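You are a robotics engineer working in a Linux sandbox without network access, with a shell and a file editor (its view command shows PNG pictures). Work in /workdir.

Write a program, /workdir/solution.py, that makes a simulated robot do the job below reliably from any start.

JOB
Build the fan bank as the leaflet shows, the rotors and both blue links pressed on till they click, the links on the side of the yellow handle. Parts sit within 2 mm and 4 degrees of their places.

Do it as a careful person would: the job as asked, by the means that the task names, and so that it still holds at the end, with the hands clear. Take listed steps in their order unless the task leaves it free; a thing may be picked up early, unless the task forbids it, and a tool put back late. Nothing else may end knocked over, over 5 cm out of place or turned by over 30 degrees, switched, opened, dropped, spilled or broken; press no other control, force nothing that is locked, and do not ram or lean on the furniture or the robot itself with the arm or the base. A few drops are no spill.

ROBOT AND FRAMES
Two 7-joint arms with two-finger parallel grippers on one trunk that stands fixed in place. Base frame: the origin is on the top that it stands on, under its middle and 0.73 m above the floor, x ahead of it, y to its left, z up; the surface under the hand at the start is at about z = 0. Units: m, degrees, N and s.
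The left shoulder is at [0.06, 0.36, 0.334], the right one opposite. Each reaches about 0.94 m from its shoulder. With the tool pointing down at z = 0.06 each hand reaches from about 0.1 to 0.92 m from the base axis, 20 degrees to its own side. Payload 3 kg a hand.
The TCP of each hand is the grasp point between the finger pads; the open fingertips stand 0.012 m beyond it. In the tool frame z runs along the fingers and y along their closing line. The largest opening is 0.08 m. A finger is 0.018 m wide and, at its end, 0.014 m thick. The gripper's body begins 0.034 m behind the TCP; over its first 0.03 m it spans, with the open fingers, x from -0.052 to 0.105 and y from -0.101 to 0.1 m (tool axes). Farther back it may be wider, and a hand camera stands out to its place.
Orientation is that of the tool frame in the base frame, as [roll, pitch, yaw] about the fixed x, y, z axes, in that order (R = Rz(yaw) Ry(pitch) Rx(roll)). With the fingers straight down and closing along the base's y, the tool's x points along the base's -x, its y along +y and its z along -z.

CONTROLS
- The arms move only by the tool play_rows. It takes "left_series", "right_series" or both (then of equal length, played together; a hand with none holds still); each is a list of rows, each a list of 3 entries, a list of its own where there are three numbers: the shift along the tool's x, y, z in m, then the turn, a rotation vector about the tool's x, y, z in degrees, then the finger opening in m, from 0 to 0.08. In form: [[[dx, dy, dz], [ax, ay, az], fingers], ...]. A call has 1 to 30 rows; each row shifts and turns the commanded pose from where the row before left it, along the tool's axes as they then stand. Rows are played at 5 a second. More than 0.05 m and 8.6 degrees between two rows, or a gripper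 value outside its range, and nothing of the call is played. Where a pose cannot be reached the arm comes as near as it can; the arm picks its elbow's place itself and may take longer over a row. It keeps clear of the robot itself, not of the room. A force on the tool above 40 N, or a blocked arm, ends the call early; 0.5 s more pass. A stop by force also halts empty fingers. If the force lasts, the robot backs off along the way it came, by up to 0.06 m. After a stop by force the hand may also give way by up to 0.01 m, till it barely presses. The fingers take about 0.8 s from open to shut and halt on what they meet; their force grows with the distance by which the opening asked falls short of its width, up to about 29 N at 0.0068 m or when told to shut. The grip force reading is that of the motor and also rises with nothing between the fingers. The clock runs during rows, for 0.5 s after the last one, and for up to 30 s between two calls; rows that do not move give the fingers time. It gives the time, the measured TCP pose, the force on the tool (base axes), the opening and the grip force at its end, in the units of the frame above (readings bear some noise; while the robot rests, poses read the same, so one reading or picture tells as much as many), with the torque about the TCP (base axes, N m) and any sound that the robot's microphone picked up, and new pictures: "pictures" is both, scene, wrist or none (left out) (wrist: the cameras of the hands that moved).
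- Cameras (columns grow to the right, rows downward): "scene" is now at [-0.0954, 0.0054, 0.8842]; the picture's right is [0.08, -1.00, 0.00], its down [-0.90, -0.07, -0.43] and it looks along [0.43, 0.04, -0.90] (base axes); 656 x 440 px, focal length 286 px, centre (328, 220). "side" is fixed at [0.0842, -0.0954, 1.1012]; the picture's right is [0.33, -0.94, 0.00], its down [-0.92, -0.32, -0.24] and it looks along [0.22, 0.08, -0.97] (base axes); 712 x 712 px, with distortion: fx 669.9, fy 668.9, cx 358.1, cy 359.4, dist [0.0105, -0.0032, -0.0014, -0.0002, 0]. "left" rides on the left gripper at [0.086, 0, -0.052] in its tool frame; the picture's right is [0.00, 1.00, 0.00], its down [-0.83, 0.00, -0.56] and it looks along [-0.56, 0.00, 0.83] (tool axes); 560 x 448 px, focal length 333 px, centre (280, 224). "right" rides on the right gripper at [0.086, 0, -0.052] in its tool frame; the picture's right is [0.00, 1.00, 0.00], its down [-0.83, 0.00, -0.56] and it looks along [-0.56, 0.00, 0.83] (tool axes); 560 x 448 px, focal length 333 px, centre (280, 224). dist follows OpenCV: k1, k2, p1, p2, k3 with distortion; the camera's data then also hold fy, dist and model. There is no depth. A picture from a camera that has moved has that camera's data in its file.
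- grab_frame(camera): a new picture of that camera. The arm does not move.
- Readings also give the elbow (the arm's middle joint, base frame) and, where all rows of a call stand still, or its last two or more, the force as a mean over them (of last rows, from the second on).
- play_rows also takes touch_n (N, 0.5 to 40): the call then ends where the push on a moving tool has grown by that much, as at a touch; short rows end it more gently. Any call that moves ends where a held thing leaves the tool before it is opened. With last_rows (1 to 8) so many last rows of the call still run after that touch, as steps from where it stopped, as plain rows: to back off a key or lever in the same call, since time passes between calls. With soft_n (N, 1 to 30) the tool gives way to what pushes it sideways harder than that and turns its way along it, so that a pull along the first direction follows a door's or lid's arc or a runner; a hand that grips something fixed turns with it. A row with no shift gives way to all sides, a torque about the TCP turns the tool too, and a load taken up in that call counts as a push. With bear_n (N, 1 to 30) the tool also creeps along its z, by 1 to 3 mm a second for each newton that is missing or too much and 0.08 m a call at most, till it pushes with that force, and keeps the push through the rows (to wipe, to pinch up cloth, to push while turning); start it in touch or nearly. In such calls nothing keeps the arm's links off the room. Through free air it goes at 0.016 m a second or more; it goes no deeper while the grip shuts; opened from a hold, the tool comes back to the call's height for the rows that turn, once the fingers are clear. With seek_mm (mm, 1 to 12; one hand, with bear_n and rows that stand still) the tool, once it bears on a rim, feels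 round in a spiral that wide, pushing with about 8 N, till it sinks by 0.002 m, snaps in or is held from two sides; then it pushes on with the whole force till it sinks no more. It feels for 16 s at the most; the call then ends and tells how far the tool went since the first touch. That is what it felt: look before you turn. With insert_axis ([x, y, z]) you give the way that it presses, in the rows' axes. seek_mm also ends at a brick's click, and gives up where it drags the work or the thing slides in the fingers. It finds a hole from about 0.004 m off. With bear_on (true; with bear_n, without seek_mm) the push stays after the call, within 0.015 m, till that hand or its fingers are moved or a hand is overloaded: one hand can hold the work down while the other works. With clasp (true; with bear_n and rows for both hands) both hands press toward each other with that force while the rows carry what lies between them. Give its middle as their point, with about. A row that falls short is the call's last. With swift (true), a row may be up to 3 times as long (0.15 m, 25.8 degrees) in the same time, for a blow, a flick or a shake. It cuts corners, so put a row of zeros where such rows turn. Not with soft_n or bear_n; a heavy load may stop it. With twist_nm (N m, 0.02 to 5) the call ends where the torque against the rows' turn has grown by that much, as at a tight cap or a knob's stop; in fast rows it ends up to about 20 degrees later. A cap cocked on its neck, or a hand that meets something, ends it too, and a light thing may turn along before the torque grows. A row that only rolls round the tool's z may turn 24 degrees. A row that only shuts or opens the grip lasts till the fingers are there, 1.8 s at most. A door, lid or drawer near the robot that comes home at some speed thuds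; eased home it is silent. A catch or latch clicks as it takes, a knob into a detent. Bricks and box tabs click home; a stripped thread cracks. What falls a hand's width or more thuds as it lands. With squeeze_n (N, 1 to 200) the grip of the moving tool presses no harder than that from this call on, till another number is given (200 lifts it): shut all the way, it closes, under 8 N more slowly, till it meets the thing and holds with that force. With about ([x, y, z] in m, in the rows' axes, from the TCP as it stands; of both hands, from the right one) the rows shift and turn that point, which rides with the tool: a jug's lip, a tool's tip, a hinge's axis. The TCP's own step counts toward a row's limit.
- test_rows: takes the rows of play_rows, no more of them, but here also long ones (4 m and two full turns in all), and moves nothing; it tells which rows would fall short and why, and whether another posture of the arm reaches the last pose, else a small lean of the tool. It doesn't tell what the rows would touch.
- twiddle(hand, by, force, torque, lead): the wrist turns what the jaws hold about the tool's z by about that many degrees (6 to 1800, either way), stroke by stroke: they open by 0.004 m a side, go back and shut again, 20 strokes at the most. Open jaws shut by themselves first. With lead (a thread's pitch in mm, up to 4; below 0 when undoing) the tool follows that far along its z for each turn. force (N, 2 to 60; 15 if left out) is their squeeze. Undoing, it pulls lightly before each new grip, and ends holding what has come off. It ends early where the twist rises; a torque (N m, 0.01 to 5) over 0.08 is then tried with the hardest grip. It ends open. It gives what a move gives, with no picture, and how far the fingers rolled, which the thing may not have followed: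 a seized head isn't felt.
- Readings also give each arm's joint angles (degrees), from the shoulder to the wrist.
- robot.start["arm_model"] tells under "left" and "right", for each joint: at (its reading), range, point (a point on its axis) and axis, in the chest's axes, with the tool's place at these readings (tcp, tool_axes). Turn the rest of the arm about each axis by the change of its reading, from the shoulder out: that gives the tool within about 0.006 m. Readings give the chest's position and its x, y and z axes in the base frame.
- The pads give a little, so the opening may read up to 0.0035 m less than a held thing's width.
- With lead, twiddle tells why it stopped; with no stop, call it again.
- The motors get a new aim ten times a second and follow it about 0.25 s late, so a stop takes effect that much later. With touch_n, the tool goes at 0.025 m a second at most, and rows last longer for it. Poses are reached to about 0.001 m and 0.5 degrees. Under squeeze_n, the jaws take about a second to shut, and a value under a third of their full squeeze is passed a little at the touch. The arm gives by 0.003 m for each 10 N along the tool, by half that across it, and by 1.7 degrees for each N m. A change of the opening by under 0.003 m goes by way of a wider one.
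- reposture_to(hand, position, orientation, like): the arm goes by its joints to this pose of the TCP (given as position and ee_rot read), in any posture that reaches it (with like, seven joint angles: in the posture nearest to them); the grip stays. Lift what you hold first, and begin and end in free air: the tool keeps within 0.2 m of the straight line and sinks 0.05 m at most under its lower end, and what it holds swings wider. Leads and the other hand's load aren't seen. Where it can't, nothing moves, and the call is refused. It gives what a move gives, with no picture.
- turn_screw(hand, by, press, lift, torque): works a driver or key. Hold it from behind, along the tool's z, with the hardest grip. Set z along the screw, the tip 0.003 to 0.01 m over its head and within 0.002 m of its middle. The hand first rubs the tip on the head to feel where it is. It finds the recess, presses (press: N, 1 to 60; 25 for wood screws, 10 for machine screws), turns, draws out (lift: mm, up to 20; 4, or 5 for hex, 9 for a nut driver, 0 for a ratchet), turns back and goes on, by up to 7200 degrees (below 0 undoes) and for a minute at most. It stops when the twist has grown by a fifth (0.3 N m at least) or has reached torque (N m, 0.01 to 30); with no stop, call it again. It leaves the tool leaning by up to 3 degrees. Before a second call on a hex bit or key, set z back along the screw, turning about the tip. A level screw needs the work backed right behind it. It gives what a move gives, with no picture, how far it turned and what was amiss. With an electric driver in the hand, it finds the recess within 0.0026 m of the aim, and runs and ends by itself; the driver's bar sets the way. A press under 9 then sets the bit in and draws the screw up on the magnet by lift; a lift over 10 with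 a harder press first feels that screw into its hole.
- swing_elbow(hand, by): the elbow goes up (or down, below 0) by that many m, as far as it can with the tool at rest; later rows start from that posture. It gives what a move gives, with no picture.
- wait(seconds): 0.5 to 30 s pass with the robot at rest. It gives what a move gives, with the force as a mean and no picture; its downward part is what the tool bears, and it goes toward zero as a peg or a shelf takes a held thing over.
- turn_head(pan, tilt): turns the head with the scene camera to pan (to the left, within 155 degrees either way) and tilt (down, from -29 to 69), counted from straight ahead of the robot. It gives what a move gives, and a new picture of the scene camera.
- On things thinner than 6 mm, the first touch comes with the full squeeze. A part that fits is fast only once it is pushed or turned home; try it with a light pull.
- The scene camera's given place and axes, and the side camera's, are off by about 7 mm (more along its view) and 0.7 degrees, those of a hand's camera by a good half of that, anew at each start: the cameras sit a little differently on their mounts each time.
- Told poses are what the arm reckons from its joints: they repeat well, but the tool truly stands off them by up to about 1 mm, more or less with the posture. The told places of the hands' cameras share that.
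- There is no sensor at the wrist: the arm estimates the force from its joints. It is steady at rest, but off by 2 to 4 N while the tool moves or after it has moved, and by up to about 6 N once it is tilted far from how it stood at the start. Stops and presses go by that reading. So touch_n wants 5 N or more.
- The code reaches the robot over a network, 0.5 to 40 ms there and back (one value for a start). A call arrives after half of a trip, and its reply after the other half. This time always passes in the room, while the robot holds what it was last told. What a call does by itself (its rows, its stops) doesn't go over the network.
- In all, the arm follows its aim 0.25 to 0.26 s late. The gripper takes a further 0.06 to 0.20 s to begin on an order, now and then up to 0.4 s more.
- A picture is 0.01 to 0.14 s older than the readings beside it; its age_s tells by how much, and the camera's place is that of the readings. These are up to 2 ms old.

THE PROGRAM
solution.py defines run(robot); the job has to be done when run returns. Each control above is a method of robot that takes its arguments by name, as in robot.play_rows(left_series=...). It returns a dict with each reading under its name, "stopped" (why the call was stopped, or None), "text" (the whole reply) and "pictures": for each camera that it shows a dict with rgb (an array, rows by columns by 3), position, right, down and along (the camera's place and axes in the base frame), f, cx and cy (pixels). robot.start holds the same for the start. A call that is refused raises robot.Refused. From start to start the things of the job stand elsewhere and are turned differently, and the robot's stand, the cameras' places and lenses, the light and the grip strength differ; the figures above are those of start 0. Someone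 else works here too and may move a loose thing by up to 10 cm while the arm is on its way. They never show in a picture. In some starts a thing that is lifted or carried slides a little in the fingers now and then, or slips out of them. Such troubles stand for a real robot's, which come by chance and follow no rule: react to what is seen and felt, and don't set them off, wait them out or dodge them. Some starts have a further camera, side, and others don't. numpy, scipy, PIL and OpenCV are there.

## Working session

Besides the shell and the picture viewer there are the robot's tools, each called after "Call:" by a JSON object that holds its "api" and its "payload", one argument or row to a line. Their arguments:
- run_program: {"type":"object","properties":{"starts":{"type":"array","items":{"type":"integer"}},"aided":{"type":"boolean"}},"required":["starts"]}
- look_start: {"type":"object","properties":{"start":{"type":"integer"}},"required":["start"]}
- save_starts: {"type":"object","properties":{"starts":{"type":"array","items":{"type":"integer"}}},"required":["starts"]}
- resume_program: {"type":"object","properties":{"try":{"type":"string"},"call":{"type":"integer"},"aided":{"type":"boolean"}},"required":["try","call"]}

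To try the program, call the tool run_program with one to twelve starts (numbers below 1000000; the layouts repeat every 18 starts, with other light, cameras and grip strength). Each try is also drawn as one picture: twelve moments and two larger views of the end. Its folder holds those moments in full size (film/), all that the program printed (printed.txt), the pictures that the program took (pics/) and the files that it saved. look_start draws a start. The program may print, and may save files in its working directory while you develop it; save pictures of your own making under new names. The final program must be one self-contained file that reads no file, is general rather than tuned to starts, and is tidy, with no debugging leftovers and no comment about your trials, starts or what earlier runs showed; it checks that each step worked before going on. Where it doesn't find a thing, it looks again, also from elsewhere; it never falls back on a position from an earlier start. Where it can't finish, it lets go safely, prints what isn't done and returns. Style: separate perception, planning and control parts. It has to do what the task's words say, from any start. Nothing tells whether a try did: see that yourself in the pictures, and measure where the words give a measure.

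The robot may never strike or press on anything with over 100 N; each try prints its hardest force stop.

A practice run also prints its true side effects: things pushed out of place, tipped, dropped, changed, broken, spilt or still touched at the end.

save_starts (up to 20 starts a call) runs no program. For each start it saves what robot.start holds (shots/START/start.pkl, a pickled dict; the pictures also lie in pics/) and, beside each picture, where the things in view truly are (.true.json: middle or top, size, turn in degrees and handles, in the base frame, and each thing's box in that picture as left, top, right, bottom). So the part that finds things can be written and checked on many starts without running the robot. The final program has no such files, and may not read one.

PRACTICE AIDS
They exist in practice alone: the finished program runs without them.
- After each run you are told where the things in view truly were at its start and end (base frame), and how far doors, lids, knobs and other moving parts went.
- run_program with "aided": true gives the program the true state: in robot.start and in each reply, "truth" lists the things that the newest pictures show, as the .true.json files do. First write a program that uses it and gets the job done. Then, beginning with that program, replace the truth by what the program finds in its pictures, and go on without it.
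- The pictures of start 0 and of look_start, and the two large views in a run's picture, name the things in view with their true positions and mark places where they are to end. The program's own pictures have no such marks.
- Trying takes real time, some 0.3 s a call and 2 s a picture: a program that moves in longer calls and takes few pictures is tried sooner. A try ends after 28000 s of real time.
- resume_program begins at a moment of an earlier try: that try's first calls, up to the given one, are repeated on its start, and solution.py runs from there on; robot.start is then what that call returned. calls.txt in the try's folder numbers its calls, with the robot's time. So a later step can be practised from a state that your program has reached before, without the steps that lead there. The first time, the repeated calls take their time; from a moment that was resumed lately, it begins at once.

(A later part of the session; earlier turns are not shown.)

Call:
{"api": "run_program", "payload": {
  "starts": [1,2,3,4,5,6],
  "aided": true
}}

```text
start 1: the program ran to its end; ended at 615 s after 537 calls; force stops 0; side effects: none; picture: runs/011_start1/film.png
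truly, at the start (base frame, m): dust filter middle [0.396, -0.165, 0.032], turned -90.0 degrees; fan housing middle [0.177, 0.103, 0.027], turned 101.0 degrees; fan housing middle [0.168, 0.246, 0.027], turned -33.0 degrees; fan housing middle [0.412, 0.19, 0.027], turned 59.0 degrees; pink rotor middle [0.23, -0.39, 0.024], turned -90.0 degrees; pink rotor middle [0.23, -0.51, 0.024], turned -90.0 degrees; pink rotor middle [0.355, -0.5, 0.024], turned -90.0 degrees; blue link middle [0.143, -0.19, 0.01], turned 138.0 degrees; blue link middle [0.448, -0.376, 0.019], turned 77.0 degrees; fan leaflet middle [0.58, -0.165, 0.133], turned -90.0 degrees; teal work board middle [0.31, -0.165, 0.012], turned -90.0 degrees; fan carrier middle [0.246, -0.165, 0.024], turned -90.0 degrees
truly, at the end (base frame, m): dust filter middle [0.245, -0.164, 0.028], turned -90.0 degrees; fan housing middle [0.251, -0.259, 0.035], turned -180.0 degrees; fan housing middle [0.25, -0.071, 0.035], turned 0.0 degrees; fan housing middle [0.251, -0.165, 0.035], turned 0.0 degrees; pink rotor middle [0.251, -0.259, 0.036], turned -120.0 degrees; pink rotor middle [0.251, -0.165, 0.036], turned -30.0 degrees; pink rotor middle [0.25, -0.07, 0.036], turned -30.0 degrees; blue link middle [0.209, -0.212, 0.05], turned 90.0 degrees; blue link middle [0.209, -0.118, 0.05], turned 90.0 degrees
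  0.1] 0.82
[524 598s]    ! play_rows heard: snap
[524 598s]     sink to 57.4 F7 left 5.2 F [ 0.6 -0.4 -0.6]
[524 598s]     pressed link left 0.1 d[-0.   0.   0.1] [-0.2 -0.1 -0.1]
[527 600s]   v89 carrier d[ 0.1 -0.5  0.3] [-0.1 -0.1 -0. ] 0.84
[527 600s]   v89 measure link [ 208.6 -118.2   47. ] [ 0.   0.  90.2] d[-0.3 -0.1  0.1] [ 0.1 -0.  -0.1] 0.80   TRUE [ 209. -118.   50.] y90.0 t0
[527 600s]   SEATED link 1
[531 605s]   v90 carrier d[ 0.2  0.8 -0.1] [0.1 0.  0.1] 0.89
[531 605s]   v90 measure housing [ 250.5 -258.8   46.4] [ 0.1 -0.   0. ] d[-0.  -0.2 -0.3] [-0.  -0.1 -0.2] 0.92   TRUE [ 251. -259.   35.] y-180.0 t0
[531 605s]   SEATED housing 0
[531 605s]   v90 carrier d[ 0.2  0.8 -0.1] [0.1 0.  0.1] 0.89
[531 605s]   v90 measure housing [ 250.5 -164.6   46.6] [ 0. -0. -0.] d[ 0.2 -0.  -0.3] [-0.1 -0.  -0.2] 0.92   TRUE [ 251. -165.   35.] y0.0 t0
[531 605s]   SEATED housing 1
[531 605s]   v90 carrier d[ 0.2  0.8 -0.1] [0.1 0.  0.1] 0.89
[531 605s]   v90 measure housing [249.9 -70.4  47. ] [-0.1 -0.   0.3] d[-0.1  0.2 -0.2] [-0.2 -0.1  0.1] 0.90   TRUE [250. -71.  35.] y0.0 t0
[531 605s]   SEATED housing 2
[531 605s]   v90 carrier d[ 0.2  0.8 -0.1] [0.1 0.  0.1] 0.89
[531 605s]   v90 measure rotor [ 250.6 -259.1   44.7] [ 0.  -0.   0.2] d[-0.  -0.5 -1. ] [-0.1 -0.   0. ] 0.95   TRUE [ 251. -259.   36.] y-120.0 t0
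[531 605s]   SEATED rotor 0
[531 605s]   v90 carrier d[ 0.2  0.8 -0.1] [0.1 0.  0.1] 0.89
[531 605s]   v90 measure rotor [ 250.4 -164.6   44.5] [ 0.  -0.   0.2] d[ 0.1 -0.  -1.4] [-0.1 -0.   0. ] 0.95   TRUE [ 251. -165.   36.] y-30.0 t0
[531 605s]   SEATED rotor 1
[531 605s]   v90 carrier d[ 0.2  0.8 -0.1] [0.1 0.  0.1] 0.89
[531 605s]   v90 measure rotor [249.8 -69.8  44.9] [-0.   0.   0.2] d[-0.2  0.8 -1.2] [-0.1 -0.  -0. ] 0.93   TRUE [250. -70.  36.] y-30.0 t0
[531 605s]   SEATED rotor 2
[531 605s]   v90 carrier d[ 0.2  0.8 -0.1] [0.1 0.  0.1] 0.89
[531 605s]   v90 measure link None None 0.54 
[531 605s]   NOT SEATED link 0
[531 605s]   v90 carrier d[ 0.2  0.8 -0.1] [0.1 0.  0.1] 0.89
[531 605s]   v90 measure link [ 207.2 -117.9   46.8] [ 4.8 -0.1 91.4] d[-1.7 -0.2 -0.2] [-0.1  4.7  1.2] 0.59   TRUE [ 209. -118.   50.] y90.0 t0
[531 605s]   SEATED link 1
[534 610s]   v91 carrier d[0.2 0.4 0.2] [0.  0.2 0.2] 0.87
[534 610s]   v91 measure link [ 208.6 -212.1   47. ] [ 0.  -0.  90.2] d[-0.7  0.1 -0.3] [-0.  -0.2 -0.1] 0.96   TRUE [ 209. -212.   50.] y90.0 t0
[534 610s]   SEATED link 0
The fan bank is built.
[537 615s] REAL 880s cpu 75s

start 2: the program ran to its end; ended at 592 s after 521 calls; force stops 0; side effects: none; picture: runs/011_start2/film.png
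truly, at the start (base frame, m): dust filter middle [0.396, -0.065, 0.032], turned -90.0 degrees; fan housing middle [0.162, 0.172, 0.027], turned 130.0 degrees; fan housing middle [0.28, 0.366, 0.023], turned 43.0 degrees; fan housing middle [0.387, 0.178, 0.027], turned 95.0 degrees; pink rotor middle [0.23, -0.29, 0.024], turned -90.0 degrees; pink rotor middle [0.23, -0.41, 0.024], turned -90.0 degrees; pink rotor middle [0.355, -0.4, 0.024], turned -90.0 degrees; blue link middle [0.207, -0.502, 0.01], turned 93.0 degrees; blue link middle [0.364, -0.242, 0.019], turned 50.0 degrees; fan leaflet middle [0.58, -0.065, 0.133], turned -90.0 degrees; teal work board middle [0.31, -0.065, 0.012], turned -90.0 degrees; fan carrier middle [0.246, -0.065, 0.024], turned -90.0 degrees
truly, at the end (base frame, m): dust filter middle [0.245, -0.065, 0.028], turned -90.0 degrees; fan housing middle [0.25, -0.158, 0.035], turned -180.0 degrees; fan housing middle [0.25, 0.03, 0.035], turned 90.0 degrees; fan housing middle [0.25, -0.064, 0.035], turned 90.0 degrees; pink rotor middle [0.25, -0.158, 0.036], turned -64.0 degrees; pink rotor middle [0.25, -0.064, 0.036], turned 3.0 degrees; pink rotor middle [0.25, 0.03, 0.036], turned -21.0 degrees; blue link middle [0.209, -0.018, 0.05], turned 90.0 degrees; blue link middle [0.209, -0.112, 0.05], turned 90.0 degrees
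s]     sink to 79.6 F7 left 0.3 F [ 0.9 -1.3  0.6]
[503 568s]   v83 hold d[-0.2  0.   0.1] [0.  0.1 0. ] 0.98
[503 568s]   v83 carrier d[ 0.   0.3 -0.1] [-0.1 -0.   0. ] 0.85
[508 574s]    ! play_rows heard: snap
[509 574s]     sink to 63.9 F7 left 4.8 F [ 0.5 -0.9  0.7]
[509 574s]     pressed link left -0.3 d[-0.8 -0.4 -0.3] [ 0.  -0.2  0.2]
[512 577s]   v84 carrier d[ 0.4 -0.2  0.1] [-0.  -0.  -0.1] 0.82
[512 577s]   v84 measure link [207.5 -17.   46.8] [ 0.  -0.  89.8] d[-0.8 -0.4 -0.2] [ 0.   0.4 -0.1] 0.83   TRUE [209. -18.  50.] y90.0 t0
[512 577s]   SEATED link 1
[518 584s]   v85 carrier d[-1.   0.7  0.1] [-0.   0.1  0.1] 0.81
[518 584s]   v85 measure housing [ 249.1 -158.5   47.2] [0.  0.  0.1] d[ 0.  -0.2  0.1] [ 0.1 -0.   0.1] 0.81   TRUE [ 250. -158.   35.] y-180.0 t0
[518 584s]   SEATED housing 0
[518 584s]   v85 carrier d[-1.   0.7  0.1] [-0.   0.1  0.1] 0.81
[518 584s]   v85 measure housing [249.  -64.4  46.9] [-0.  0. -0.] d[-0.1 -0.  -0.2] [ 0.  -0.1 -0. ] 0.83   TRUE [250. -64.  35.] y90.0 t0
[518 584s]   SEATED housing 1
[518 584s]   v85 carrier d[-1.   0.7  0.1] [-0.   0.1  0.1] 0.81
[518 584s]   v85 measure housing [249.1  30.   47. ] [-0.  -0.   0.3] d[ 0.   0.4 -0. ] [ 0.  -0.1  0.3] 0.81   TRUE [250.  30.  35.] y90.0 t0
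[518 584s]   SEATED housing 2
[518 584s]   v85 carrier d[-1.   0.7  0.1] [-0.   0.1  0.1] 0.81
[518 584s]   v85 measure rotor [ 249.1 -158.6   45.5] [0. 0. 0.] d[ 0.  -0.3 -0.7] [ 0.  -0.1  0. ] 0.95   TRUE [ 250. -158.   36.] y-64.0 t0
[518 584s]   SEATED rotor 0
[518 584s]   v85 carrier d[-1.   0.7  0.1] [-0.   0.1  0.1] 0.81
[518 584s]   v85 measure rotor [249.  -64.3  44.9] [0. 0. 0.] d[-0.1  0.  -1.2] [ 0.  -0.1  0. ] 0.89   TRUE [250. -64.  36.] y3.0 t0
[518 584s]   SEATED rotor 1
[518 584s]   v85 carrier d[-1.   0.7  0.1] [-0.   0.1  0.1] 0.81
[518 584s]   v85 measure rotor [249.   29.8  46. ] [0. 0. 0.] d[-0.1  0.1 -0.1] [ 0.  -0.1  0. ] 0.93   TRUE [250.  30.  36.] y-21.0 t0
[518 584s]   SEATED rotor 2
[518 584s]   v85 carrier d[-1.   0.7  0.1] [-0.   0.1  0.1] 0.81
[518 584s]   v85 measure link [ 206.6 -111.6   47. ] [ 3.7 -0.  90.4] d[-1.3 -0.3 -0.2] [0.  3.6 0.4] 0.78   TRUE [ 209. -112.   50.] y90.0 t0
[518 584s]   SEATED link 0
[518 584s]   v85 carrier d[-1.   0.7  0.1] [-0.   0.1  0.1] 0.81
[518 584s]   v85 measure link [206.4 -16.1  46.9] [ 4.5 -0.  90.2] d[-1.5  1.3 -0.2] [0.  4.5 0.2] 0.75   TRUE [209. -18.  50.] y90.0 t0
[518 584s]   SEATED link 1
The fan bank is built.
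[521 592s] REAL 853s cpu 67s

start 3: the program ran to its end; ended at 2470 s after 2472 calls; force stops 0; side effects: none; picture: runs/011_start3/film.png
truly, at the start (base frame, m): dust filter middle [0.449, -0.039, 0.032], turned 88.0 degrees; fan housing middle [0.285, 0.213, 0.027], turned -90.0 degrees; fan housing middle [0.314, 0.43, 0.02], turned -90.0 degrees; fan housing middle [0.476, 0.279, 0.027], turned -164.0 degrees; pink rotor middle [0.28, -0.24, 0.024], turned -90.0 degrees; pink rotor middle [0.28, -0.36, 0.024], turned -90.0 degrees; pink rotor middle [0.405, -0.35, 0.024], turned -90.0 degrees; blue link middle [0.504, -0.264, 0.019], turned -65.0 degrees; blue link middle [0.492, -0.307, 0.019], turned 94.0 degrees; fan leaflet middle [0.63, -0.015, 0.133], turned -90.0 degrees; teal work board middle [0.36, -0.015, 0.012], turned -90.0 degrees; fan carrier middle [0.296, -0.015, 0.024], turned -90.0 degrees
truly, at the end (base frame, m): dust filter middle [0.301, -0.015, 0.028], turned -90.0 degrees; fan housing middle [0.295, 0.215, 0.027], turned -89.0 degrees; fan housing middle [0.314, 0.43, 0.02], turned -90.0 degrees; fan housing middle [0.476, 0.279, 0.027], turned -164.0 degrees; pink rotor middle [0.28, -0.24, 0.024], turned -90.0 degrees; pink rotor middle [0.28, -0.36, 0.024], turned -90.0 degrees; pink rotor middle [0.405, -0.35, 0.024], turned -90.0 degrees; blue link middle [0.504, -0.264, 0.019], turned -65.0 degrees; blue link middle [0.492, -0.307, 0.019], turned 94.0 degrees
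  sink to 34.8 F7 left 15.9 F [-0.2  0.9  2.3]
the housing stopped 11 mm over its seat
[2387 2376s]   v424 hold d[-0.8 -0.  -0. ] [-0.5  2.9  0. ] 0.87
[2391 2381s]   v425 hold d[-0. -0.  0.] [ 0. -0.  0.] 0.89
[2393 2389s]     sink to 26.7 F7 left 4.5 F [-1.3  0.1  1.7]
[2395 2391s] PLAN housing [293.7 214.5  38.3] [-0.1  0.1 -0.1] right cost 0.4 lean 0 open 37 seat [ 60  33   8 111  -7  37  42]
[2398 2393s]   v426 measure housing [293.6 214.3  38.6] [-0.1  0.3  0. ] d[-0.1 -0.3  0.3] [0.  0.1 0.1] 0.84   TRUE [294. 215.  27.] y-90.0 t0
[2403 2398s]     sink to 54.5 F7 left -0.5 F [-0.6  0.2  1.5]
[2404 2398s]   v427 measure housing [293.6 214.3  38.7] [-0.1  0.2  0. ] d[-0.   0.1  0. ] [-0.  -0.1 -0. ] 0.84   TRUE [294. 215.  27.] y-90.0 t0
[2409 2404s]     sink to 31.2 F7 left 1.3 F [-0.5 -0.2  0.5]
[2410 2405s]     grasp True 22.7 39.3
[2412 2407s]   v428 hold d[-0.3  0.2  0.2] [-0.1  0.  -0.1] 0.91
[2416 2411s]   v429 hold d[ 0.   0.1 -0. ] [-0.  0. -0.] 0.87
[2416 2411s]   v429 carrier None 0.14
[2417 2414s]     sink to 55.9 F7 left -0.1 F [-1.3  0.2 -0.3]
[2418 2414s]   v430 hold d[ 0.  -0.  -0.1] [0.  0.1 0. ] 0.86
[2418 2414s]   v430 carrier None 0.21
[2420 2416s]     sink to 35.7 F7 left 16.3 F [0.  0.6 1. ]
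the housing stopped 11 mm over its seat
[2422 2418s]   v431 hold d[-0.5 -0.   0.1] [-0.3  1.6 -0. ] 0.86
[2425 2420s]   v432 hold d[-0.  0.  0.] [ 0. -0.  0.] 0.85
[2425 2420s]   v432 carrier None 0.18
[2430 2425s]     sink to 55.9 F7 left -0.1 F [-0.5  1.2  0. ]
[2431 2425s]   v433 hold d[ 0.   0.  -0.1] [ 0.1  0.1 -0. ] 0.85
[2431 2425s]   v433 carrier None 0.22
[2437 2430s]     sink to 35.7 F7 left 16.8 F [-1.3  1.6  3. ]
the housing stopped 12 mm over its seat
[2439 2432s]   v434 hold d[-0.2  0.1  0.1] [ 0.   0.6 -0.1] 0.86
[2442 2434s]   v435 hold d[-0. -0.  0.] [ 0.  0. -0.] 0.85
[2442 2434s]   v435 carrier None 0.15
[2447 2439s]     sink to 55.9 F7 left -0.2 F [-0.6  0.6 -0.1]
[2448 2439s]   v436 hold d[ 0.1 -0.1 -0.1] [ 0.1  0.1 -0. ] 0.86
[2448 2439s]   v436 carrier None 0.22
[2454 2445s]     sink to 35.7 F7 left 15.6 F [-1.7  0.4 -1.3]
the housing stopped 11 mm over its seat
[2456 2446s]   v437 hold d[-1.3 -0.1  0.2] [-0.6  4.2 -0. ] 0.81
[2461 2451s]   v438 hold d[-0.1 -0.   0.1] [ 0. -0.  0.] 0.83
[2467 2461s]     sink to 27.5 F7 left 4.9 F [-1.4  1.5  0.8]
Stopping: too many moves went wrong.
Not done: 3 of 3 housing not fitted.
Not done: 3 of 3 rotor not fitted.
Not done: 2 of 2 link not fitted.
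[2472 2470s] REAL 3757s cpu 224s

start 4: the program ran to its end; ended at 570 s after 515 calls; force stops 0; side effects: none; picture: runs/011_start4/film.png
truly, at the start (base frame, m): dust filter middle [0.446, -0.115, 0.032], turned -90.0 degrees; fan housing middle [0.248, 0.121, 0.027], turned -166.0 degrees; fan housing middle [0.253, 0.244, 0.027], turned 175.0 degrees; fan housing middle [0.451, 0.161, 0.027], turned -11.0 degrees; pink rotor middle [0.28, -0.34, 0.024], turned -90.0 degrees; pink rotor middle [0.28, -0.46, 0.024], turned -90.0 degrees; pink rotor middle [0.405, -0.45, 0.024], turned -90.0 degrees; blue link middle [0.5, -0.299, 0.019], turned -117.0 degrees; blue link middle [0.36, -0.337, 0.019], turned 11.0 degrees; fan leaflet middle [0.63, -0.115, 0.133], turned -90.0 degrees; teal work board middle [0.36, -0.115, 0.012], turned -90.0 degrees; fan carrier middle [0.296, -0.115, 0.024], turned -90.0 degrees
truly, at the end (base frame, m): dust filter middle [0.294, -0.115, 0.028], turned -90.0 degrees; fan housing middle [0.3, -0.209, 0.035], turned -180.0 degrees; fan housing middle [0.299, -0.021, 0.035], turned -180.0 degrees; fan housing middle [0.3, -0.115, 0.035], turned -90.0 degrees; pink rotor middle [0.3, -0.209, 0.036], turned -61.0 degrees; pink rotor middle [0.3, -0.115, 0.036], turned -30.0 degrees; pink rotor middle [0.299, -0.021, 0.036], turned -30.0 degrees; blue link middle [0.258, -0.068, 0.05], turned 91.0 degrees; blue link middle [0.258, -0.162, 0.05], turned 90.0 degrees
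1 -0.2  0.4]
[500 552s]   v81 hold d[-0.2 -0.1  0.1] [ 0.  -0.1  0.1] 0.93
[500 552s]   v81 carrier d[-0.3 -0.3 -0.3] [-0.  -0.1 -0.1] 0.70
[507 559s]    ! play_rows heard: snap
[507 559s]     sink to 57.0 F7 left 4.1 F [-1.  -0.9  2.1]
[507 559s]     pressed link left -1.0 d[ 0.4 -0.2 -1. ] [ 0.1 -0.1 -0. ]
[510 562s]   v82 carrier d[-0.4 -0.2  0.5] [-0.  -0.   0.3] 0.72
[510 562s]   v82 measure link [257.6 -68.3  46.9] [ 0.   0.  90.2] d[-0.1  0.  -0.1] [-0.   0.  -0.3] 0.67   TRUE [258. -68.  50.] y91.0 t0
[510 562s]   SEATED link 1
[513 565s]   v83 carrier d[-0.2 -0.4 -0. ] [-0.2 -0.   0.3] 0.82
[513 565s]   v83 measure housing [ 300.1 -209.5   46.9] [ 0.1 -0.  -0.2] d[-0.3 -0.6 -0.3] [ 0.3  0.  -0.4] 0.86   TRUE [ 300. -209.   35.] y-180.0 t0
[513 565s]   SEATED housing 0
[513 565s]   v83 carrier d[-0.2 -0.4 -0. ] [-0.2 -0.   0.3] 0.82
[513 565s]   v83 measure housing [ 300.2 -115.    46.2] [-0.  -0.   0.1] d[ 0.3 -0.  -0.8] [ 0.2  0.  -0.1] 0.89   TRUE [ 300. -115.   35.] y-90.0 t0
[513 565s]   SEATED housing 1
[513 565s]   v83 carrier d[-0.2 -0.4 -0. ] [-0.2 -0.   0.3] 0.82
[513 565s]   v83 measure housing [299.4 -20.6  46.4] [-0.1 -0.   0.3] d[-0.2  0.3 -0.3] [0.1 0.  0.1] 0.85   TRUE [299. -21.  35.] y-180.0 t0
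[513 565s]   SEATED housing 2
[513 565s]   v83 carrier d[-0.2 -0.4 -0. ] [-0.2 -0.   0.3] 0.82
[513 565s]   v83 measure rotor [ 300.1 -209.7   45.1] [ 0.  -0.   0.2] d[-0.2 -0.7 -1.2] [ 0.2  0.  -0. ] 0.89   TRUE [ 300. -209.   36.] y-61.0 t0
[513 565s]   SEATED rotor 0
[513 565s]   v83 carrier d[-0.2 -0.4 -0. ] [-0.2 -0.   0.3] 0.82
[513 565s]   v83 measure rotor [ 300.1 -114.9   44.8] [0.  0.  0.2] d[ 0.2  0.1 -1.1] [0.2 0.  0. ] 0.90   TRUE [ 300. -115.   36.] y-30.0 t0
[513 565s]   SEATED rotor 1
[513 565s]   v83 carrier d[-0.2 -0.4 -0. ] [-0.2 -0.   0.3] 0.82
[513 565s]   v83 measure rotor [299.4 -20.5  45. ] [-0.   0.   0.2] d[-0.2  0.5 -0.7] [0.2 0.  0. ] 0.94   TRUE [299. -21.  36.] y-30.0 t0
[513 565s]   SEATED rotor 2
[513 565s]   v83 carrier d[-0.2 -0.4 -0. ] [-0.2 -0.   0.3] 0.82
[513 565s]   v83 measure link [ 257.4 -162.    46.9] [ 3.9  0.2 89.7] d[-1.5  0.1 -0.2] [-0.1  3.9 -0.5] 0.73   TRUE [ 258. -162.   50.] y90.0 t0
[513 565s]   SEATED link 0
[513 565s]   v83 carrier d[-0.2 -0.4 -0. ] [-0.2 -0.   0.3] 0.82
[513 565s]   v83 measure link [257.2 -68.6  46.6] [ 4.   0.2 90.6] d[-1.3 -0.5 -0.2] [-0.   4.   0.4] 0.76   TRUE [258. -68.  50.] y91.0 t0
[513 565s]   SEATED link 1
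The fan bank is built.
[515 570s] REAL 824s cpu 54s

start 5: the program ran to its end; ended at 837 s after 737 calls; force stops 0; side effects: none; picture: runs/011_start5/film.png
truly, at the start (base frame, m): dust filter middle [0.446, -0.115, 0.032], turned -90.0 degrees; fan housing middle [0.319, 0.104, 0.027], turned 12.0 degrees; fan housing middle [0.213, 0.259, 0.027], turned 116.0 degrees; fan housing middle [0.378, 0.228, 0.027], turned -103.0 degrees; pink rotor middle [0.28, -0.34, 0.024], turned -90.0 degrees; pink rotor middle [0.28, -0.46, 0.024], turned -90.0 degrees; pink rotor middle [0.405, -0.45, 0.024], turned -90.0 degrees; blue link middle [0.413, -0.293, 0.019], turned -144.0 degrees; blue link middle [0.505, -0.425, 0.019], turned -147.0 degrees; fan leaflet middle [0.63, -0.115, 0.133], turned -90.0 degrees; teal work board middle [0.36, -0.115, 0.012], turned -90.0 degrees; fan carrier middle [0.296, -0.115, 0.024], turned -90.0 degrees
truly, at the end (base frame, m): dust filter middle [0.295, -0.114, 0.028], turned -90.0 degrees; fan housing middle [0.3, -0.209, 0.035], turned 0.0 degrees; fan housing middle [0.3, -0.021, 0.035], turned 90.0 degrees; fan housing middle [0.3, -0.115, 0.035], turned -180.0 degrees; pink rotor middle [0.3, -0.209, 0.036], turned -60.0 degrees; pink rotor middle [0.3, -0.115, 0.036], turned -30.0 degrees; pink rotor middle [0.3, -0.021, 0.036], turned -30.0 degrees; blue link middle [0.258, -0.162, 0.05], turned -90.0 degrees; blue link middle [0.259, -0.068, 0.05], turned 90.0 degrees
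 [0.4 0.4 0.1]
[727 823s]   v116 carrier d[-0.3  0.   0.1] [-0. -0. -0.] 0.79
[727 823s]   v116 measure link [258.4 -67.7  46.9] [ 0.   0.  90.5] d[-0.3  0.2  0.4] [-0.   0.1  0.6] 0.69   TRUE [259. -68.  50.] y90.0 t0
[727 823s]   SEATED link 1
[731 827s]   v117 carrier d[-0.4  0.3 -0.4] [-0.   0.1 -0.1] 0.90
[731 827s]   v117 measure housing [ 299.6 -208.7   46.6] [ 0.1  0.  -0.3] d[ 0.1 -0.   0. ] [ 0.1 -0.1 -0.2] 0.93   TRUE [ 300. -209.   35.] y0.0 t0
[731 827s]   SEATED housing 0
[731 827s]   v117 carrier d[-0.4  0.3 -0.4] [-0.   0.1 -0.1] 0.90
[731 827s]   v117 measure housing [ 299.3 -114.5   46.5] [-0.  -0.   0.1] d[-0.2  0.1 -0. ] [-0.  -0.1  0.1] 0.94   TRUE [ 300. -115.   35.] y-180.0 t0
[731 827s]   SEATED housing 1
[731 827s]   v117 carrier d[-0.4  0.3 -0.4] [-0.   0.1 -0.1] 0.90
[731 827s]   v117 measure housing [299.7 -20.9  47. ] [-0.   0.  -0.1] d[ 0.1 -0.3  0.4] [-0.  -0.1 -0.1] 0.93   TRUE [300. -21.  35.] y90.0 t0
[731 827s]   SEATED housing 2
[731 827s]   v117 carrier d[-0.4  0.3 -0.4] [-0.   0.1 -0.1] 0.90
[731 827s]   v117 measure rotor [ 299.6 -209.    44.9] [ 0. -0. -0.] d[ 0.1 -0.4 -0.6] [ 0.  -0.1  0. ] 0.95   TRUE [ 300. -209.   36.] y-60.0 t0
[731 827s]   SEATED rotor 0
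[731 827s]   v117 carrier d[-0.4  0.3 -0.4] [-0.   0.1 -0.1] 0.90
[731 827s]   v117 measure rotor [ 299.2 -114.5   44.5] [ 0. -0. -0.] d[-0.3  0.2 -1.1] [ 0.  -0.1  0. ] 0.92   TRUE [ 300. -115.   36.] y-30.0 t0
[731 827s]   SEATED rotor 1
[731 827s]   v117 carrier d[-0.4  0.3 -0.4] [-0.   0.1 -0.1] 0.90
[731 827s]   v117 measure rotor [299.7 -20.6  45.5] [-0.  0. -0.] d[ 0.  0. -0.] [ 0.  -0.1 -0. ] 0.92   TRUE [300. -21.  36.] y-30.0 t0
[731 827s]   SEATED rotor 2
[731 827s]   v117 carrier d[-0.4  0.3 -0.4] [-0.   0.1 -0.1] 0.90
[731 827s]   v117 measure link None None 0.52 
[731 827s]   NOT SEATED link 0
[731 827s]   v117 carrier d[-0.4  0.3 -0.4] [-0.   0.1 -0.1] 0.90
[731 827s]   v117 measure link None None 0.53 
[731 827s]   NOT SEATED link 1
[734 832s]   v118 carrier d[-0.5 -0.  -0.2] [-0.   0.1 -0.1] 0.86
[734 832s]   v118 measure link [ 258.  -161.8   47. ] [ 0. -0. 90.] d[-0.2  0.1  0.1] [ 0. -0. -0.] 0.96   TRUE [ 258. -162.   50.] y-90.0 t0
[734 832s]   SEATED link 0
[734 832s]   v118 carrier d[-0.5 -0.  -0.2] [-0.   0.1 -0.1] 0.86
[734 832s]   v118 measure link [258.1 -67.5  47. ] [ 0.   0.  90.4] d[-0.1  0.4  0.1] [ 0.  -0.   0.4] 0.94   TRUE [259. -68.  50.] y90.0 t0
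[734 832s]   SEATED link 1
The fan bank is built.
[737 837s] REAL 1153s cpu 93s

start 6: the program ran to its end; ended at 1039 s after 901 calls; force stops 0; side effects: none; picture: runs/011_start6/film.png
truly, at the start (base frame, m): dust filter middle [0.446, -0.115, 0.032], turned -90.0 degrees; fan housing middle [0.187, 0.109, 0.022], turned 8.0 degrees; fan housing middle [0.197, 0.241, 0.024], turned -100.0 degrees; fan housing middle [0.335, 0.127, 0.027], turned 89.0 degrees; pink rotor middle [0.28, -0.34, 0.024], turned -90.0 degrees; pink rotor middle [0.28, -0.46, 0.024], turned -90.0 degrees; pink rotor middle [0.405, -0.45, 0.024], turned -90.0 degrees; blue link middle [0.214, -0.168, 0.019], turned 74.0 degrees; blue link middle [0.345, -0.538, 0.005], turned 0.0 degrees; fan leaflet middle [0.626, -0.104, 0.133], turned -89.0 degrees; teal work board middle [0.36, -0.115, 0.012], turned -90.0 degrees; fan carrier middle [0.296, -0.115, 0.024], turned -90.0 degrees
truly, at the end (base frame, m): dust filter middle [0.293, -0.114, 0.028], turned -90.0 degrees; fan housing middle [0.298, -0.209, 0.035], turned 0.0 degrees; fan housing middle [0.299, -0.021, 0.035], turned 180.0 degrees; fan housing middle [0.299, -0.115, 0.035], turned 90.0 degrees; pink rotor middle [0.299, -0.209, 0.036], turned -60.0 degrees; pink rotor middle [0.3, -0.021, 0.036], turned -124.0 degrees; pink rotor middle [0.299, -0.115, 0.036], turned -61.0 degrees; blue link middle [0.258, -0.161, 0.05], turned -91.0 degrees; blue link middle [0.258, -0.067, 0.05], turned -91.0 degrees
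 0.1  0.1] [ 0.1 -0.3  0. ] 0.91
[885 1019s]   v148 carrier d[-0.  -0.3 -0.4] [ 0.   0.1 -0.1] 0.79
[890 1024s]    ! play_rows heard: snap
[891 1025s]     sink to 57.8 F7 left 6.1 F [ 0.3 -2.7  2.1]
[891 1025s]     pressed link left 1.0 d[-0.5  0.4  1. ] [-0.1 -0.2 -0.3]
[894 1027s]   v149 carrier d[0.1 0.6 0.4] [-0.1 -0.   0.1] 0.87
[894 1027s]   v149 measure link [258.2 -67.2  47. ] [ 0.  -0.  89.1] d[0.2 0.  0.1] [ 0.  -0.1 -0.3] 0.79   TRUE [258. -67.  50.] y-91.0 t0
[894 1027s]   SEATED link 1
[898 1031s]   v150 carrier d[-1.5 -0.2 -0. ] [-0.1 -0.1 -0.3] 0.95
[898 1031s]   v150 measure housing [ 297.8 -209.1   47.1] [-0.1 -0.  -0.6] d[ 0.1 -0.1 -0.1] [0.  0.1 0. ] 0.96   TRUE [ 298. -209.   35.] y0.0 t0
[898 1031s]   SEATED housing 0
[898 1031s]   v150 carrier d[-1.5 -0.2 -0. ] [-0.1 -0.1 -0.3] 0.95
[898 1031s]   v150 measure housing [ 298.5 -115.1   47. ] [-0.  -0.  -0.7] d[-0.2 -0.  -0. ] [ 0.1  0.1 -0.1] 0.97   TRUE [ 299. -115.   35.] y90.0 t0
[898 1031s]   SEATED housing 1
[898 1031s]   v150 carrier d[-1.5 -0.2 -0. ] [-0.1 -0.1 -0.3] 0.95
[898 1031s]   v150 measure housing [299.7 -21.   46.6] [-0.   0.  -0.4] d[ 0.1  0.1 -0.2] [0.1 0.1 0.1] 0.97   TRUE [299. -21.  35.] y180.0 t0
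[898 1031s]   SEATED housing 2
[898 1031s]   v150 carrier d[-1.5 -0.2 -0. ] [-0.1 -0.1 -0.3] 0.95
[898 1031s]   v150 measure rotor [ 297.8 -209.2   46. ] [-0.   0.  -0.6] d[ 0.1 -0.2 -0.1] [0.1 0.1 0. ] 0.91   TRUE [ 299. -209.   36.] y-60.0 t0
[898 1031s]   SEATED rotor 0
[898 1031s]   v150 carrier d[-1.5 -0.2 -0. ] [-0.1 -0.1 -0.3] 0.95
[898 1031s]   v150 measure rotor [ 298.1 -114.8   45. ] [-0.  -0.  -0.6] d[-0.5  0.2 -1. ] [0.1 0.1 0. ] 0.59   TRUE [ 299. -115.   36.] y-61.0 t0
[898 1031s]   SEATED rotor 1
[898 1031s]   v150 carrier d[-1.5 -0.2 -0. ] [-0.1 -0.1 -0.3] 0.95
[898 1031s]   v150 measure rotor [299.5 -20.6  45.3] [-0.   0.  -0.6] d[-0.   0.4 -0.5] [0.1 0.1 0. ] 0.92   TRUE [300. -21.  36.] y-124.0 t0
[898 1031s]   SEATED rotor 2
[898 1031s]   v150 carrier d[-1.5 -0.2 -0. ] [-0.1 -0.1 -0.3] 0.95
[898 1031s]   v150 measure link [ 255.9 -161.4   46.8] [ 4.5 -0.  88.7] d[-1.   0.2 -0.2] [ 0.2  4.6 -0.8] 0.73   TRUE [ 258. -161.   50.] y-91.0 t0
[898 1031s]   SEATED link 0
[898 1031s]   v150 carrier d[-1.5 -0.2 -0. ] [-0.1 -0.1 -0.3] 0.95
[898 1031s]   v150 measure link [256.9 -67.7  46.6] [ 3.8  0.2 89.8] d[-0.9 -0.  -0.2] [-0.   3.9  0.4] 0.68   TRUE [258. -67.  50.] y-91.0 t0
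[898 1031s]   SEATED link 1
The fan bank is built.
[901 1039s] REAL 1392s cpu 125s
```

```bash
cd /workdir; cut -c1-170 runs/011_start3/printed.txt | head -70
```

```text
[29 32s] calib 5 mount [ 0.8  0.7 -6.5] [-0.5 -0.1  0.1] carrier [299.6 -15.3  19. ] [-0.  -0.  -0.3]
[33 36s] v6 stock F(445,-39,23/t0) R(404,-350,33/t0) R(279,-360,33/t0) R(279,-240,33/t0) L(496,-267,20/t0) L(490,-307,20/t0)
[55 63s] calib 5 mount [ 5.4  2.6 -6.4] [ 0.1 -0.2  0.4] carrier [299.7 -14.   19. ] [ 0. -0. -0.]
[59 68s] v12 stock F(445,-39,23/t0) R(404,-350,33/t0) R(279,-360,33/t0) R(279,-240,33/t0) L(496,-267,20/t0) L(490,-307,20/t0) F(557,-47,16/t0) H(474,279,38/t0) H(284,213,
[62 73s] v13 stock R(404,-350,33/t0) R(279,-360,33/t0) H(474,279,38/t0) H(284,213,38/t0) H(313,433,32/t10) R(483,260,33/t0) F(442,-37,25/t0) R(280,-237,33/t0) L(506,-259,
[62 73s] PLAN dust filter [442.3 -37.4  25.9] [ -0.1   0.  177.9] right cost 2.0 lean -10 open 64 seat [ 45  22  -8 134 -11  17  50]
[70 86s]   v14 measure dust filter [442.3 -38.5  25.8] [  0.   -0.2 177.6] d[ 0.  -1.1 -0.1] [-0.1  0.2 -0.4] 0.91   TRUE [449. -39.  32.] y88.0 t0
[75 91s]     sink to 57.5 F7 left 0.7 F [-0.6  0.2 -0.4]
[76 91s]   v15 measure dust filter [442.7 -38.6  25.8] [  0.   -0.2 177.5] d[ 0.3 -0.   0. ] [-0.   0.1 -0.1] 0.69   TRUE [449. -39.  32.] y88.0 t0
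[81 96s]     sink to 41.4 F7 left 0.6 F [-0.5  0.3  0. ]
[82 98s]     grasp True 49.1 39.3
[84 100s]   v16 hold d[-0.1  0.5 -0.5] [ 0.   1.1 -0.1] 0.79
[90 109s]   v17 hold d[ 0.  -0.1  0. ] [-0.1  0.  -0.1] 0.81
[90 109s]   v17 carrier None 0.00
[95 114s]     sink to 57.0 F7 left 0.3 F [-0.2  1.  -0.1]
[96 114s]   v18 hold d[-12.9  -0.  -22.9] [ 0.  32.4 -0.1] 0.91
[96 114s]   v18 carrier None 0.00
[102 122s]     sink to 34.6 F7 left 20.2 F [-2.6 -0.4  0.1]
the dust filter stopped 15 mm over its seat
[104 123s]   v19 hold d[ 0.  -1.4  0.1] [-0.5 -0.   0.4] 0.76
there is no way to set the dust filter down
[105 123s]   v20 hold d[-0.  -1.4 -0. ] [-0.   0.1 -0. ] 0.77
there is no way to set the dust filter down
[106 123s]   v21 hold d[-0.   0.1  0. ] [-0.1  0.   0. ] 0.78
there is no way to set the dust filter down
[107 123s]   v22 hold d[ 0.   0.9 -0. ] [-0.1 -0.  -0.1] 0.76
there is no way to set the dust filter down
the dust filter has nowhere to go
[109 133s]     sink to 0.0 F7 left 54.0 F [ 0.6 -0.1  0.6]
[116 142s] v23 stock R(404,-350,33/t0) R(279,-360,33/t0) H(474,279,38/t0) H(313,433,32/t10) R(483,260,33/t0) R(280,-237,33/t0) L(506,-259,18/t90) L(491,-297,21/t0) F(311,
[116 142s] PLAN dust filter [311.1 -14.8  36.3] [-0.   0.  -0.8] right cost 0.6 lean 10 open 64 seat [ 49   8  10 153  17  26  44]
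[121 151s]   v24 measure dust filter [310.9 -14.7  36.5] [ 0.   0.2 -0.8] d[-0.2  0.1  0.2] [ 0.   0.1 -0. ] 0.77   TRUE [305. -14.  43.] y-91.0 t0
[126 155s]     sink to 68.6 F7 left -0.8 F [0.3 0.4 0.2]
[127 155s]   v25 measure dust filter None None 0.52 
the dust filter is not where it was seen
[131 159s] v26 stock R(404,-350,33/t0) R(279,-360,33/t0) H(474,279,38/t0) H(313,433,32/t10) R(483,260,33/t0) L(506,-259,18/t90) L(491,-297,21/t0) H(286,212,39/t0) F(311,-
[131 159s] PLAN dust filter [311.5 -14.9  36.1] [-0.   0.1 -0.9] right cost 0.5 lean 10 open 64 seat [ 48   8  11 153  17  26  44]
[134 165s]   v27 measure dust filter [311.  -15.   36.5] [-0.   0.2 -0.8] d[-0.5 -0.   0.4] [-0.   0.1  0.1] 0.74   TRUE [305. -14.  43.] y-91.0 t0
[139 169s]     sink to 68.6 F7 left -0.8 F [-0.3  0.4  0. ]
[140 169s]   v28 measure dust filter None None 0.47 
the dust filter is not where it was seen
[144 173s] v29 stock R(404,-350,33/t0) R(279,-360,33/t0) H(474,279,38/t0) H(313,433,32/t10) R(483,260,33/t0) L(506,-259,18/t90) L(491,-297,21/t0) R(278,-240,33/t0) F(311,
[144 173s] PLAN dust filter [311.  -15.3  36.6] [-0.1  0.1 -0.9] right cost 0.5 lean 10 open 64 seat [ 48   8  11 153  17  26  44]
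[147 179s]   v30 measure dust filter [310.9 -15.1  36.8] [-0.   0.2 -0.8] d[-0.1  0.2  0.2] [0.  0.1 0. ] 0.74   TRUE [305. -14.  43.] y-91.0 t0
[152 184s]     sink to 68.9 F7 left 0.1 F [-0.8  1.3  1.3]
[153 184s]   v31 measure dust filter None None 0.53 
the dust filter is not where it was seen
[157 188s] v32 stock R(404,-350,33/t0) R(279,-360,33/t0) H(474,279,38/t0) H(313,433,32/t10) R(483,260,33/t0) L(506,-259,18/t90) L(491,-297,21/t0) R(278,-240,33/t0) F(310,
[157 188s] PLAN dust filter [310.9 -15.2  36.3] [-0.   0.1 -0.8] right cost 0.5 lean 10 open 64 seat [ 48   8  11 153  17  26  44]
[160 192s]   v33 measure dust filter [311.  -14.9  36.3] [ 0.   0.2 -0.9] d[ 0.1  0.3 -0. ] [ 0.   0.1 -0. ] 0.74   TRUE [305. -14.  43.] y-91.0 t0
[165 197s]     sink to 68.4 F7 left -0.7 F [1.2 0.1 0.9]
[166 197s]   v34 measure dust filter None None 0.48 
the dust filter is not where it was seen
[170 201s] v35 stock R(404,-350,33/t0) R(279,-360,33/t0) H(474,279,38/t0) H(313,433,32/t10) R(483,260,33/t0) L(506,-259,18/t90) L(491,-297,21/t0) R(278,-240,33/t0) F(311,
[170 201s] PLAN dust filter [311.3 -15.   36.3] [-0.   0.1 -0.8] right cost 0.5 lean 10 open 64 seat [ 48   8  11 153  17  26  44]
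[173 207s]   v36 measure dust filter [310.8 -14.7  36.5] [-0.   0.1 -0.8] d[-0.5  0.3  0.2] [-0.   0.1  0. ] 0.75   TRUE [305. -14.  43.] y-91.0 t0
[178 212s]     sink to 68.6 F7 left -0.7 F [ 0.2  0.5 -0.1]
[179 212s]   v37 measure dust filter None None 0.45 
the dust filter is not where it was seen
[183 216s] v38 stock R(404,-350,33/t0) R(279,-360,33/t0) H(474,279,38/t0) H(313,433,32/t10) R(483,260,33/t0) L(506,-259,18/t90) L(491,-297,21/t0) R(278,-240,33/t0) F(310,
[183 216s] PLAN dust filter [311.  -15.2  36.5] [ 0.   0.1 -0.8] right cost 0.5 lean 10 open 64 seat [ 48   8  11 153  17  26  44]
[186 222s]   v39 measure dust filter [311.  -14.9  36.7] [ 0.   0.2 -0.8] d[-0.   0.4  0.2] [0. 0. 0.] 0.75   TRUE [305. -14.  43.] y-91.0 t0
[191 226s]     sink to 68.8 F7 left 0.1 F [-0.6  0.8  0.9]
[192 226s]   v40 measure dust filter None None 0.45 
the dust filter is not where it was seen
[196 231s] v41 stock R(404,-350,33/t0) R(279,-360,33/t0) H(474,279,38/t0) H(313,433,32/t10) R(483,260,33/t0) L(506,-259,18/t90) L(491,-297,21/t0) H(286,211,38/t0) F(311,-
[196 231s] PLAN dust filter [311.1 -15.1  36.1] [ 0.   0.1 -0.8] right cost 0.5 lean 10 open 64 seat [ 48   8  11 153  17  26  44]
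[199 236s]   v42 measure dust filter [310.9 -15.   36.5] [-0.   0.2 -0.9] d[-0.3  0.1  0.4] [-0.   0.1 -0.1] 0.73   TRUE [305. -14.  43.] y-91.0 t0
[204 240s]     sink to 68.6 F7 left 0.5 F [-0.9  1.   0. ]
[205 240s]   v43 measure dust filter None None 0.45 
```

```bash
cd /workdir && for s in 1 2 4 5 6; do echo "== $s"; grep -v -E "^\[[0-9]+ [0-9]+s\]   (v|SEAT|  sink|  pressed|  grasp True)|heard: snap|stock|calib" runs/011_start$s/printed.txt | cut -c1-175 | grep -v -E "PLAN (rotor|housing|dust)"; done
```

```text
== 1
[332 381s] PLAN link [ 143.3 -190.1    7. ] [  0.   -0.  -41.8] left cost 2.5 lean -9 open 37 seat [ 55  26  24 130  -5  21 -51]
[376 425s] PLAN link [ 445.6 -375.5   18.5] [90.  -0.  76.8] right cost 5.2 lean -15 open 37 spot [ 25   8 -25 165   0  -7  13]
there is no way to set the link down
there is no way to set the link down
there is no way to set the link down
there is no way to set the link down
there is no way to set the link down
the link has nowhere to go
[415 473s] PLAN link [ 445.5 -374.6   18.5] [90.  -0.  76.8] right cost 4.8 lean 0 open 37 spot [ -3   6   0 157   0  17  11]
[448 516s] PLAN link [ 400.8 -454.4   18.5] [90.  -0.  44.9] right cost 2.6 lean 45 open 37 stand [-20  20  -4 133  17  71   9]
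[478 548s]    ! play_rows stopped in row 9 (right hand): the held thing left the tool; the commanded pose is now the measured one
the link slipped out of the fingers
[490 563s] PLAN link [ 413.2 -410.    22. ] [  0.    0.  -89.9] right cost 1.7 lean 9 open 37 seat [ -7   4  -1 157  -3  29  -6]
[531 605s]   NOT SEATED link 0
The fan bank is built.
[537 615s] REAL 880s cpu 75s
== 2
the rotor slipped out of the fingers
[384 436s] PLAN link [ 361.6 -240.3   18.5] [90.  -0.  49.9] left cost 3.6 lean -32 open 37 stand [  72   70  -28   45   34  101 -169]
[427 485s] PLAN link [ 415.9 -308.2   22. ] [ 0. -0. 90.] left cost 0.8 lean 10 open 37 seat [54 60 10 61  0 65 59]
[473 532s] PLAN link [ 207.5 -501.9    7. ] [-0.   0.  93.2] right cost 5.0 lean -9 open 37 seat [-70  13  43 157 147 -26   1]
The fan bank is built.
[521 592s] REAL 853s cpu 67s
== 4
[334 372s] PLAN link [ 359.3 -333.9   18.5] [90.   0.  11.2] right cost 2.3 lean 45 open 37 stand [-23   5   8 158  51  53  19]
[381 423s] PLAN link [ 464.5 -359.7   22. ] [  0.   -0.  -89.6] right cost 1.8 lean 19 open 37 seat [  2  13  -2 141   0  46  -1]
[421 464s] PLAN link [ 475.4 -253.9   18.5] [  90.    -0.  -104.7] left cost 1.6 lean 44 open 37 stand [ 71  45 -16  96 -72  22 -67]
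[468 518s] PLAN link [ 465.6 -360.    22. ] [ -0.    0.  -89.8] right cost 0.8 lean 0 open 37 seat [  1   8  -1 155   0  18  -1]
The fan bank is built.
[515 570s] REAL 824s cpu 54s
== 5
[337 378s] PLAN link [ 414.9 -295.5   18.5] [  90.     0.  -143.6] right cost 3.7 lean 15 open 37 spot [  0   3   9 158  27  29  38]
[369 420s] PLAN link [ 379.9 -405.7   18.5] [ 90.   -0.  179.7] left cost 1.6 lean 45 open 37 stand [61 58 12 77 61 10 96]
[417 474s] PLAN link [ 465.7 -359.4   22. ] [-0.  -0.  90.4] left cost 1.7 lean -20 open 37 seat [ 70  70 -13  46  -7  57  70]
[456 517s]   NOT SEATED link 0
the link does not sit right
[463 525s] PLAN link [ 258.6 -162.1   60. ] [180.   -0.   89.8] left cost 1.1 lean 15 open 37 spot [ 47  27  23 125 -48  33 -72]
[481 545s]    ! play_rows heard: pop
[499 571s] PLAN link [ 310.4 -397.1   18.5] [  90.     0.  -179.6] left cost 1.5 lean 44 open 37 stand [66 53 13 84 76  4 85]
[542 620s] PLAN link [ 466.5 -359.2   20.6] [  3.3  -0.1 -89.8] left cost 1.5 lean -23 open 37 seat [ 69  68 -11  50 -14  54  74]
[579 658s]   NOT SEATED link 0
the link does not sit right
[586 666s] PLAN link [ 259.3 -163.6   40.8] [ 2.3 -1.6 90.4] left cost 1.3 lean 12 open 37 seat [ 57  27  10 120   9  40  59]
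[614 697s] PLAN link [ 506.8 -427.6   18.5] [  90.    0. -147.] right cost 3.6 lean 15 open 37 spot [ -8  15  -2 140  19  38  31]
[646 738s] PLAN link [ 378.8 -405.2   18.5] [ 90.    0.  179.9] left cost 1.6 lean 45 open 37 stand [61 58 12 77 61 10 96]
[691 788s] PLAN link [ 464.5 -310.9   22. ] [  0.   -0.  -89.8] left cost 0.5 lean 0 open 37 seat [59 63  0 56  0 61 59]
[731 827s]   NOT SEATED link 0
[731 827s]   NOT SEATED link 1
The fan bank is built.
[737 837s] REAL 1153s cpu 93s
== 6
the dust filter stopped 15 mm over its seat
the rotor is not where it was seen
[352 398s] PLAN link [ 211.2 -166.8   18.5] [90. -0. 73.] left cost 4.1 lean 14 open 37 spot [ 55  28  16 120   7  43  47]
[386 442s] PLAN link [ 308.8 -404.8   18.5] [ 90.   -0.  134.4] left cost 0.6 lean 45 open 37 stand [48 63 26 68 31 44 81]
[428 488s] PLAN link [ 463.5 -360.5   22. ] [ -0.    0.  -90.1] left cost 1.7 lean -19 open 37 seat [ 70  70 -12  46  -8  56  70]
[462 526s]   NOT SEATED link 0
the link does not sit right
[469 534s] PLAN link [ 258.6 -161.5   60. ] [-180.     0.   -89.7] left cost 0.9 lean 14 open 37 spot [ 54  27  12 121  13  40  55]
[486 550s]    ! play_rows heard: pop
[503 574s] PLAN link [ 378.2 -412.6   18.5] [  90.     0.  -179.9] left cost 1.4 lean 44 open 37 stand [66 58  6 74 66 13 96]
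[547 623s] PLAN link [ 463.8 -309.2   21.9] [-0.  -0.  90.3] left cost 0.7 lean 0 open 37 seat [59 62 -1 57  1 61 59]
[590 666s] PLAN link [ 345.2 -534.5    4.5] [90.  -0.  -0.1] right cost 3.5 lean 14 open 37 spot [-56   1  21 160  25  29  33]
the link slipped out of the fingers
[616 697s] PLAN link [ 372.8 -488.6   27. ] [180.   -0.   54.9] right cost 1.1 lean 0 open 37 spot [-19  -1  -3 168   0  13  13]
[649 735s] PLAN link [ 387.8 -405.7   18.4] [ 90.   -0.  -90.4] right cost 3.6 lean 15 open 37 spot [ -3   1  -5 160  -3  34  -4]
there is no way to set the link down
there is no way to set the link down
there is no way to set the link down
there is no way to set the link down
there is no way to set the link down
the link has nowhere to go
[681 770s] PLAN link [ 386.9 -405.3   18.5] [ 90.   -0.  -90.7] left cost 4.1 lean 45 open 37 stand [ 69  71  14  48 -66  64 -76]
[694 794s]    ! play_rows left hand out of reach, approached as far as the arm can: row 4 (row 4: the arm would meet the robot's body; short by 0.003 m and 0.0 degrees)
[695 794s]    ! play_rows left hand out of reach, approached as far as the arm can: row 1 (row 1: the arm would meet the robot's body; short by 0.005 m and 0.0 degrees)
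the fingers did not get hold of the link
[706 810s] PLAN link [ 386.9 -405.2   18.5] [ 90.   -0.  -90.7] right cost 4.1 lean 14 open 37 spot [ -2   2  -5 159  -3  34  -4]
the link is not where it was seen
[744 856s] PLAN link [ 378.1 -405.5   18.5] [ 90.    0.  179.5] left cost 1.6 lean 45 open 37 stand [60 58 12 77 60 10 96]
the link slipped out of the fingers
[774 889s] PLAN link [ 442.9 -400.8   18.5] [ 90.    0.  132.1] right cost 3.0 lean 14 open 37 spot [  0   8  -4 150 -18  34 -29]
[808 934s] PLAN link [ 377.5 -406.1   18.5] [ 90.    0.  134.9] left cost 1.3 lean 44 open 37 stand [56 70  6 49 45 59 79]
[854 986s] PLAN link [ 464.5 -358.5   20.6] [-1.8 -0.3 91.1] right cost 0.9 lean 8 open 37 seat [  0   9   0 150   0  30  -1]
The fan bank is built.
[901 1039s] REAL 1392s cpu 125s
```

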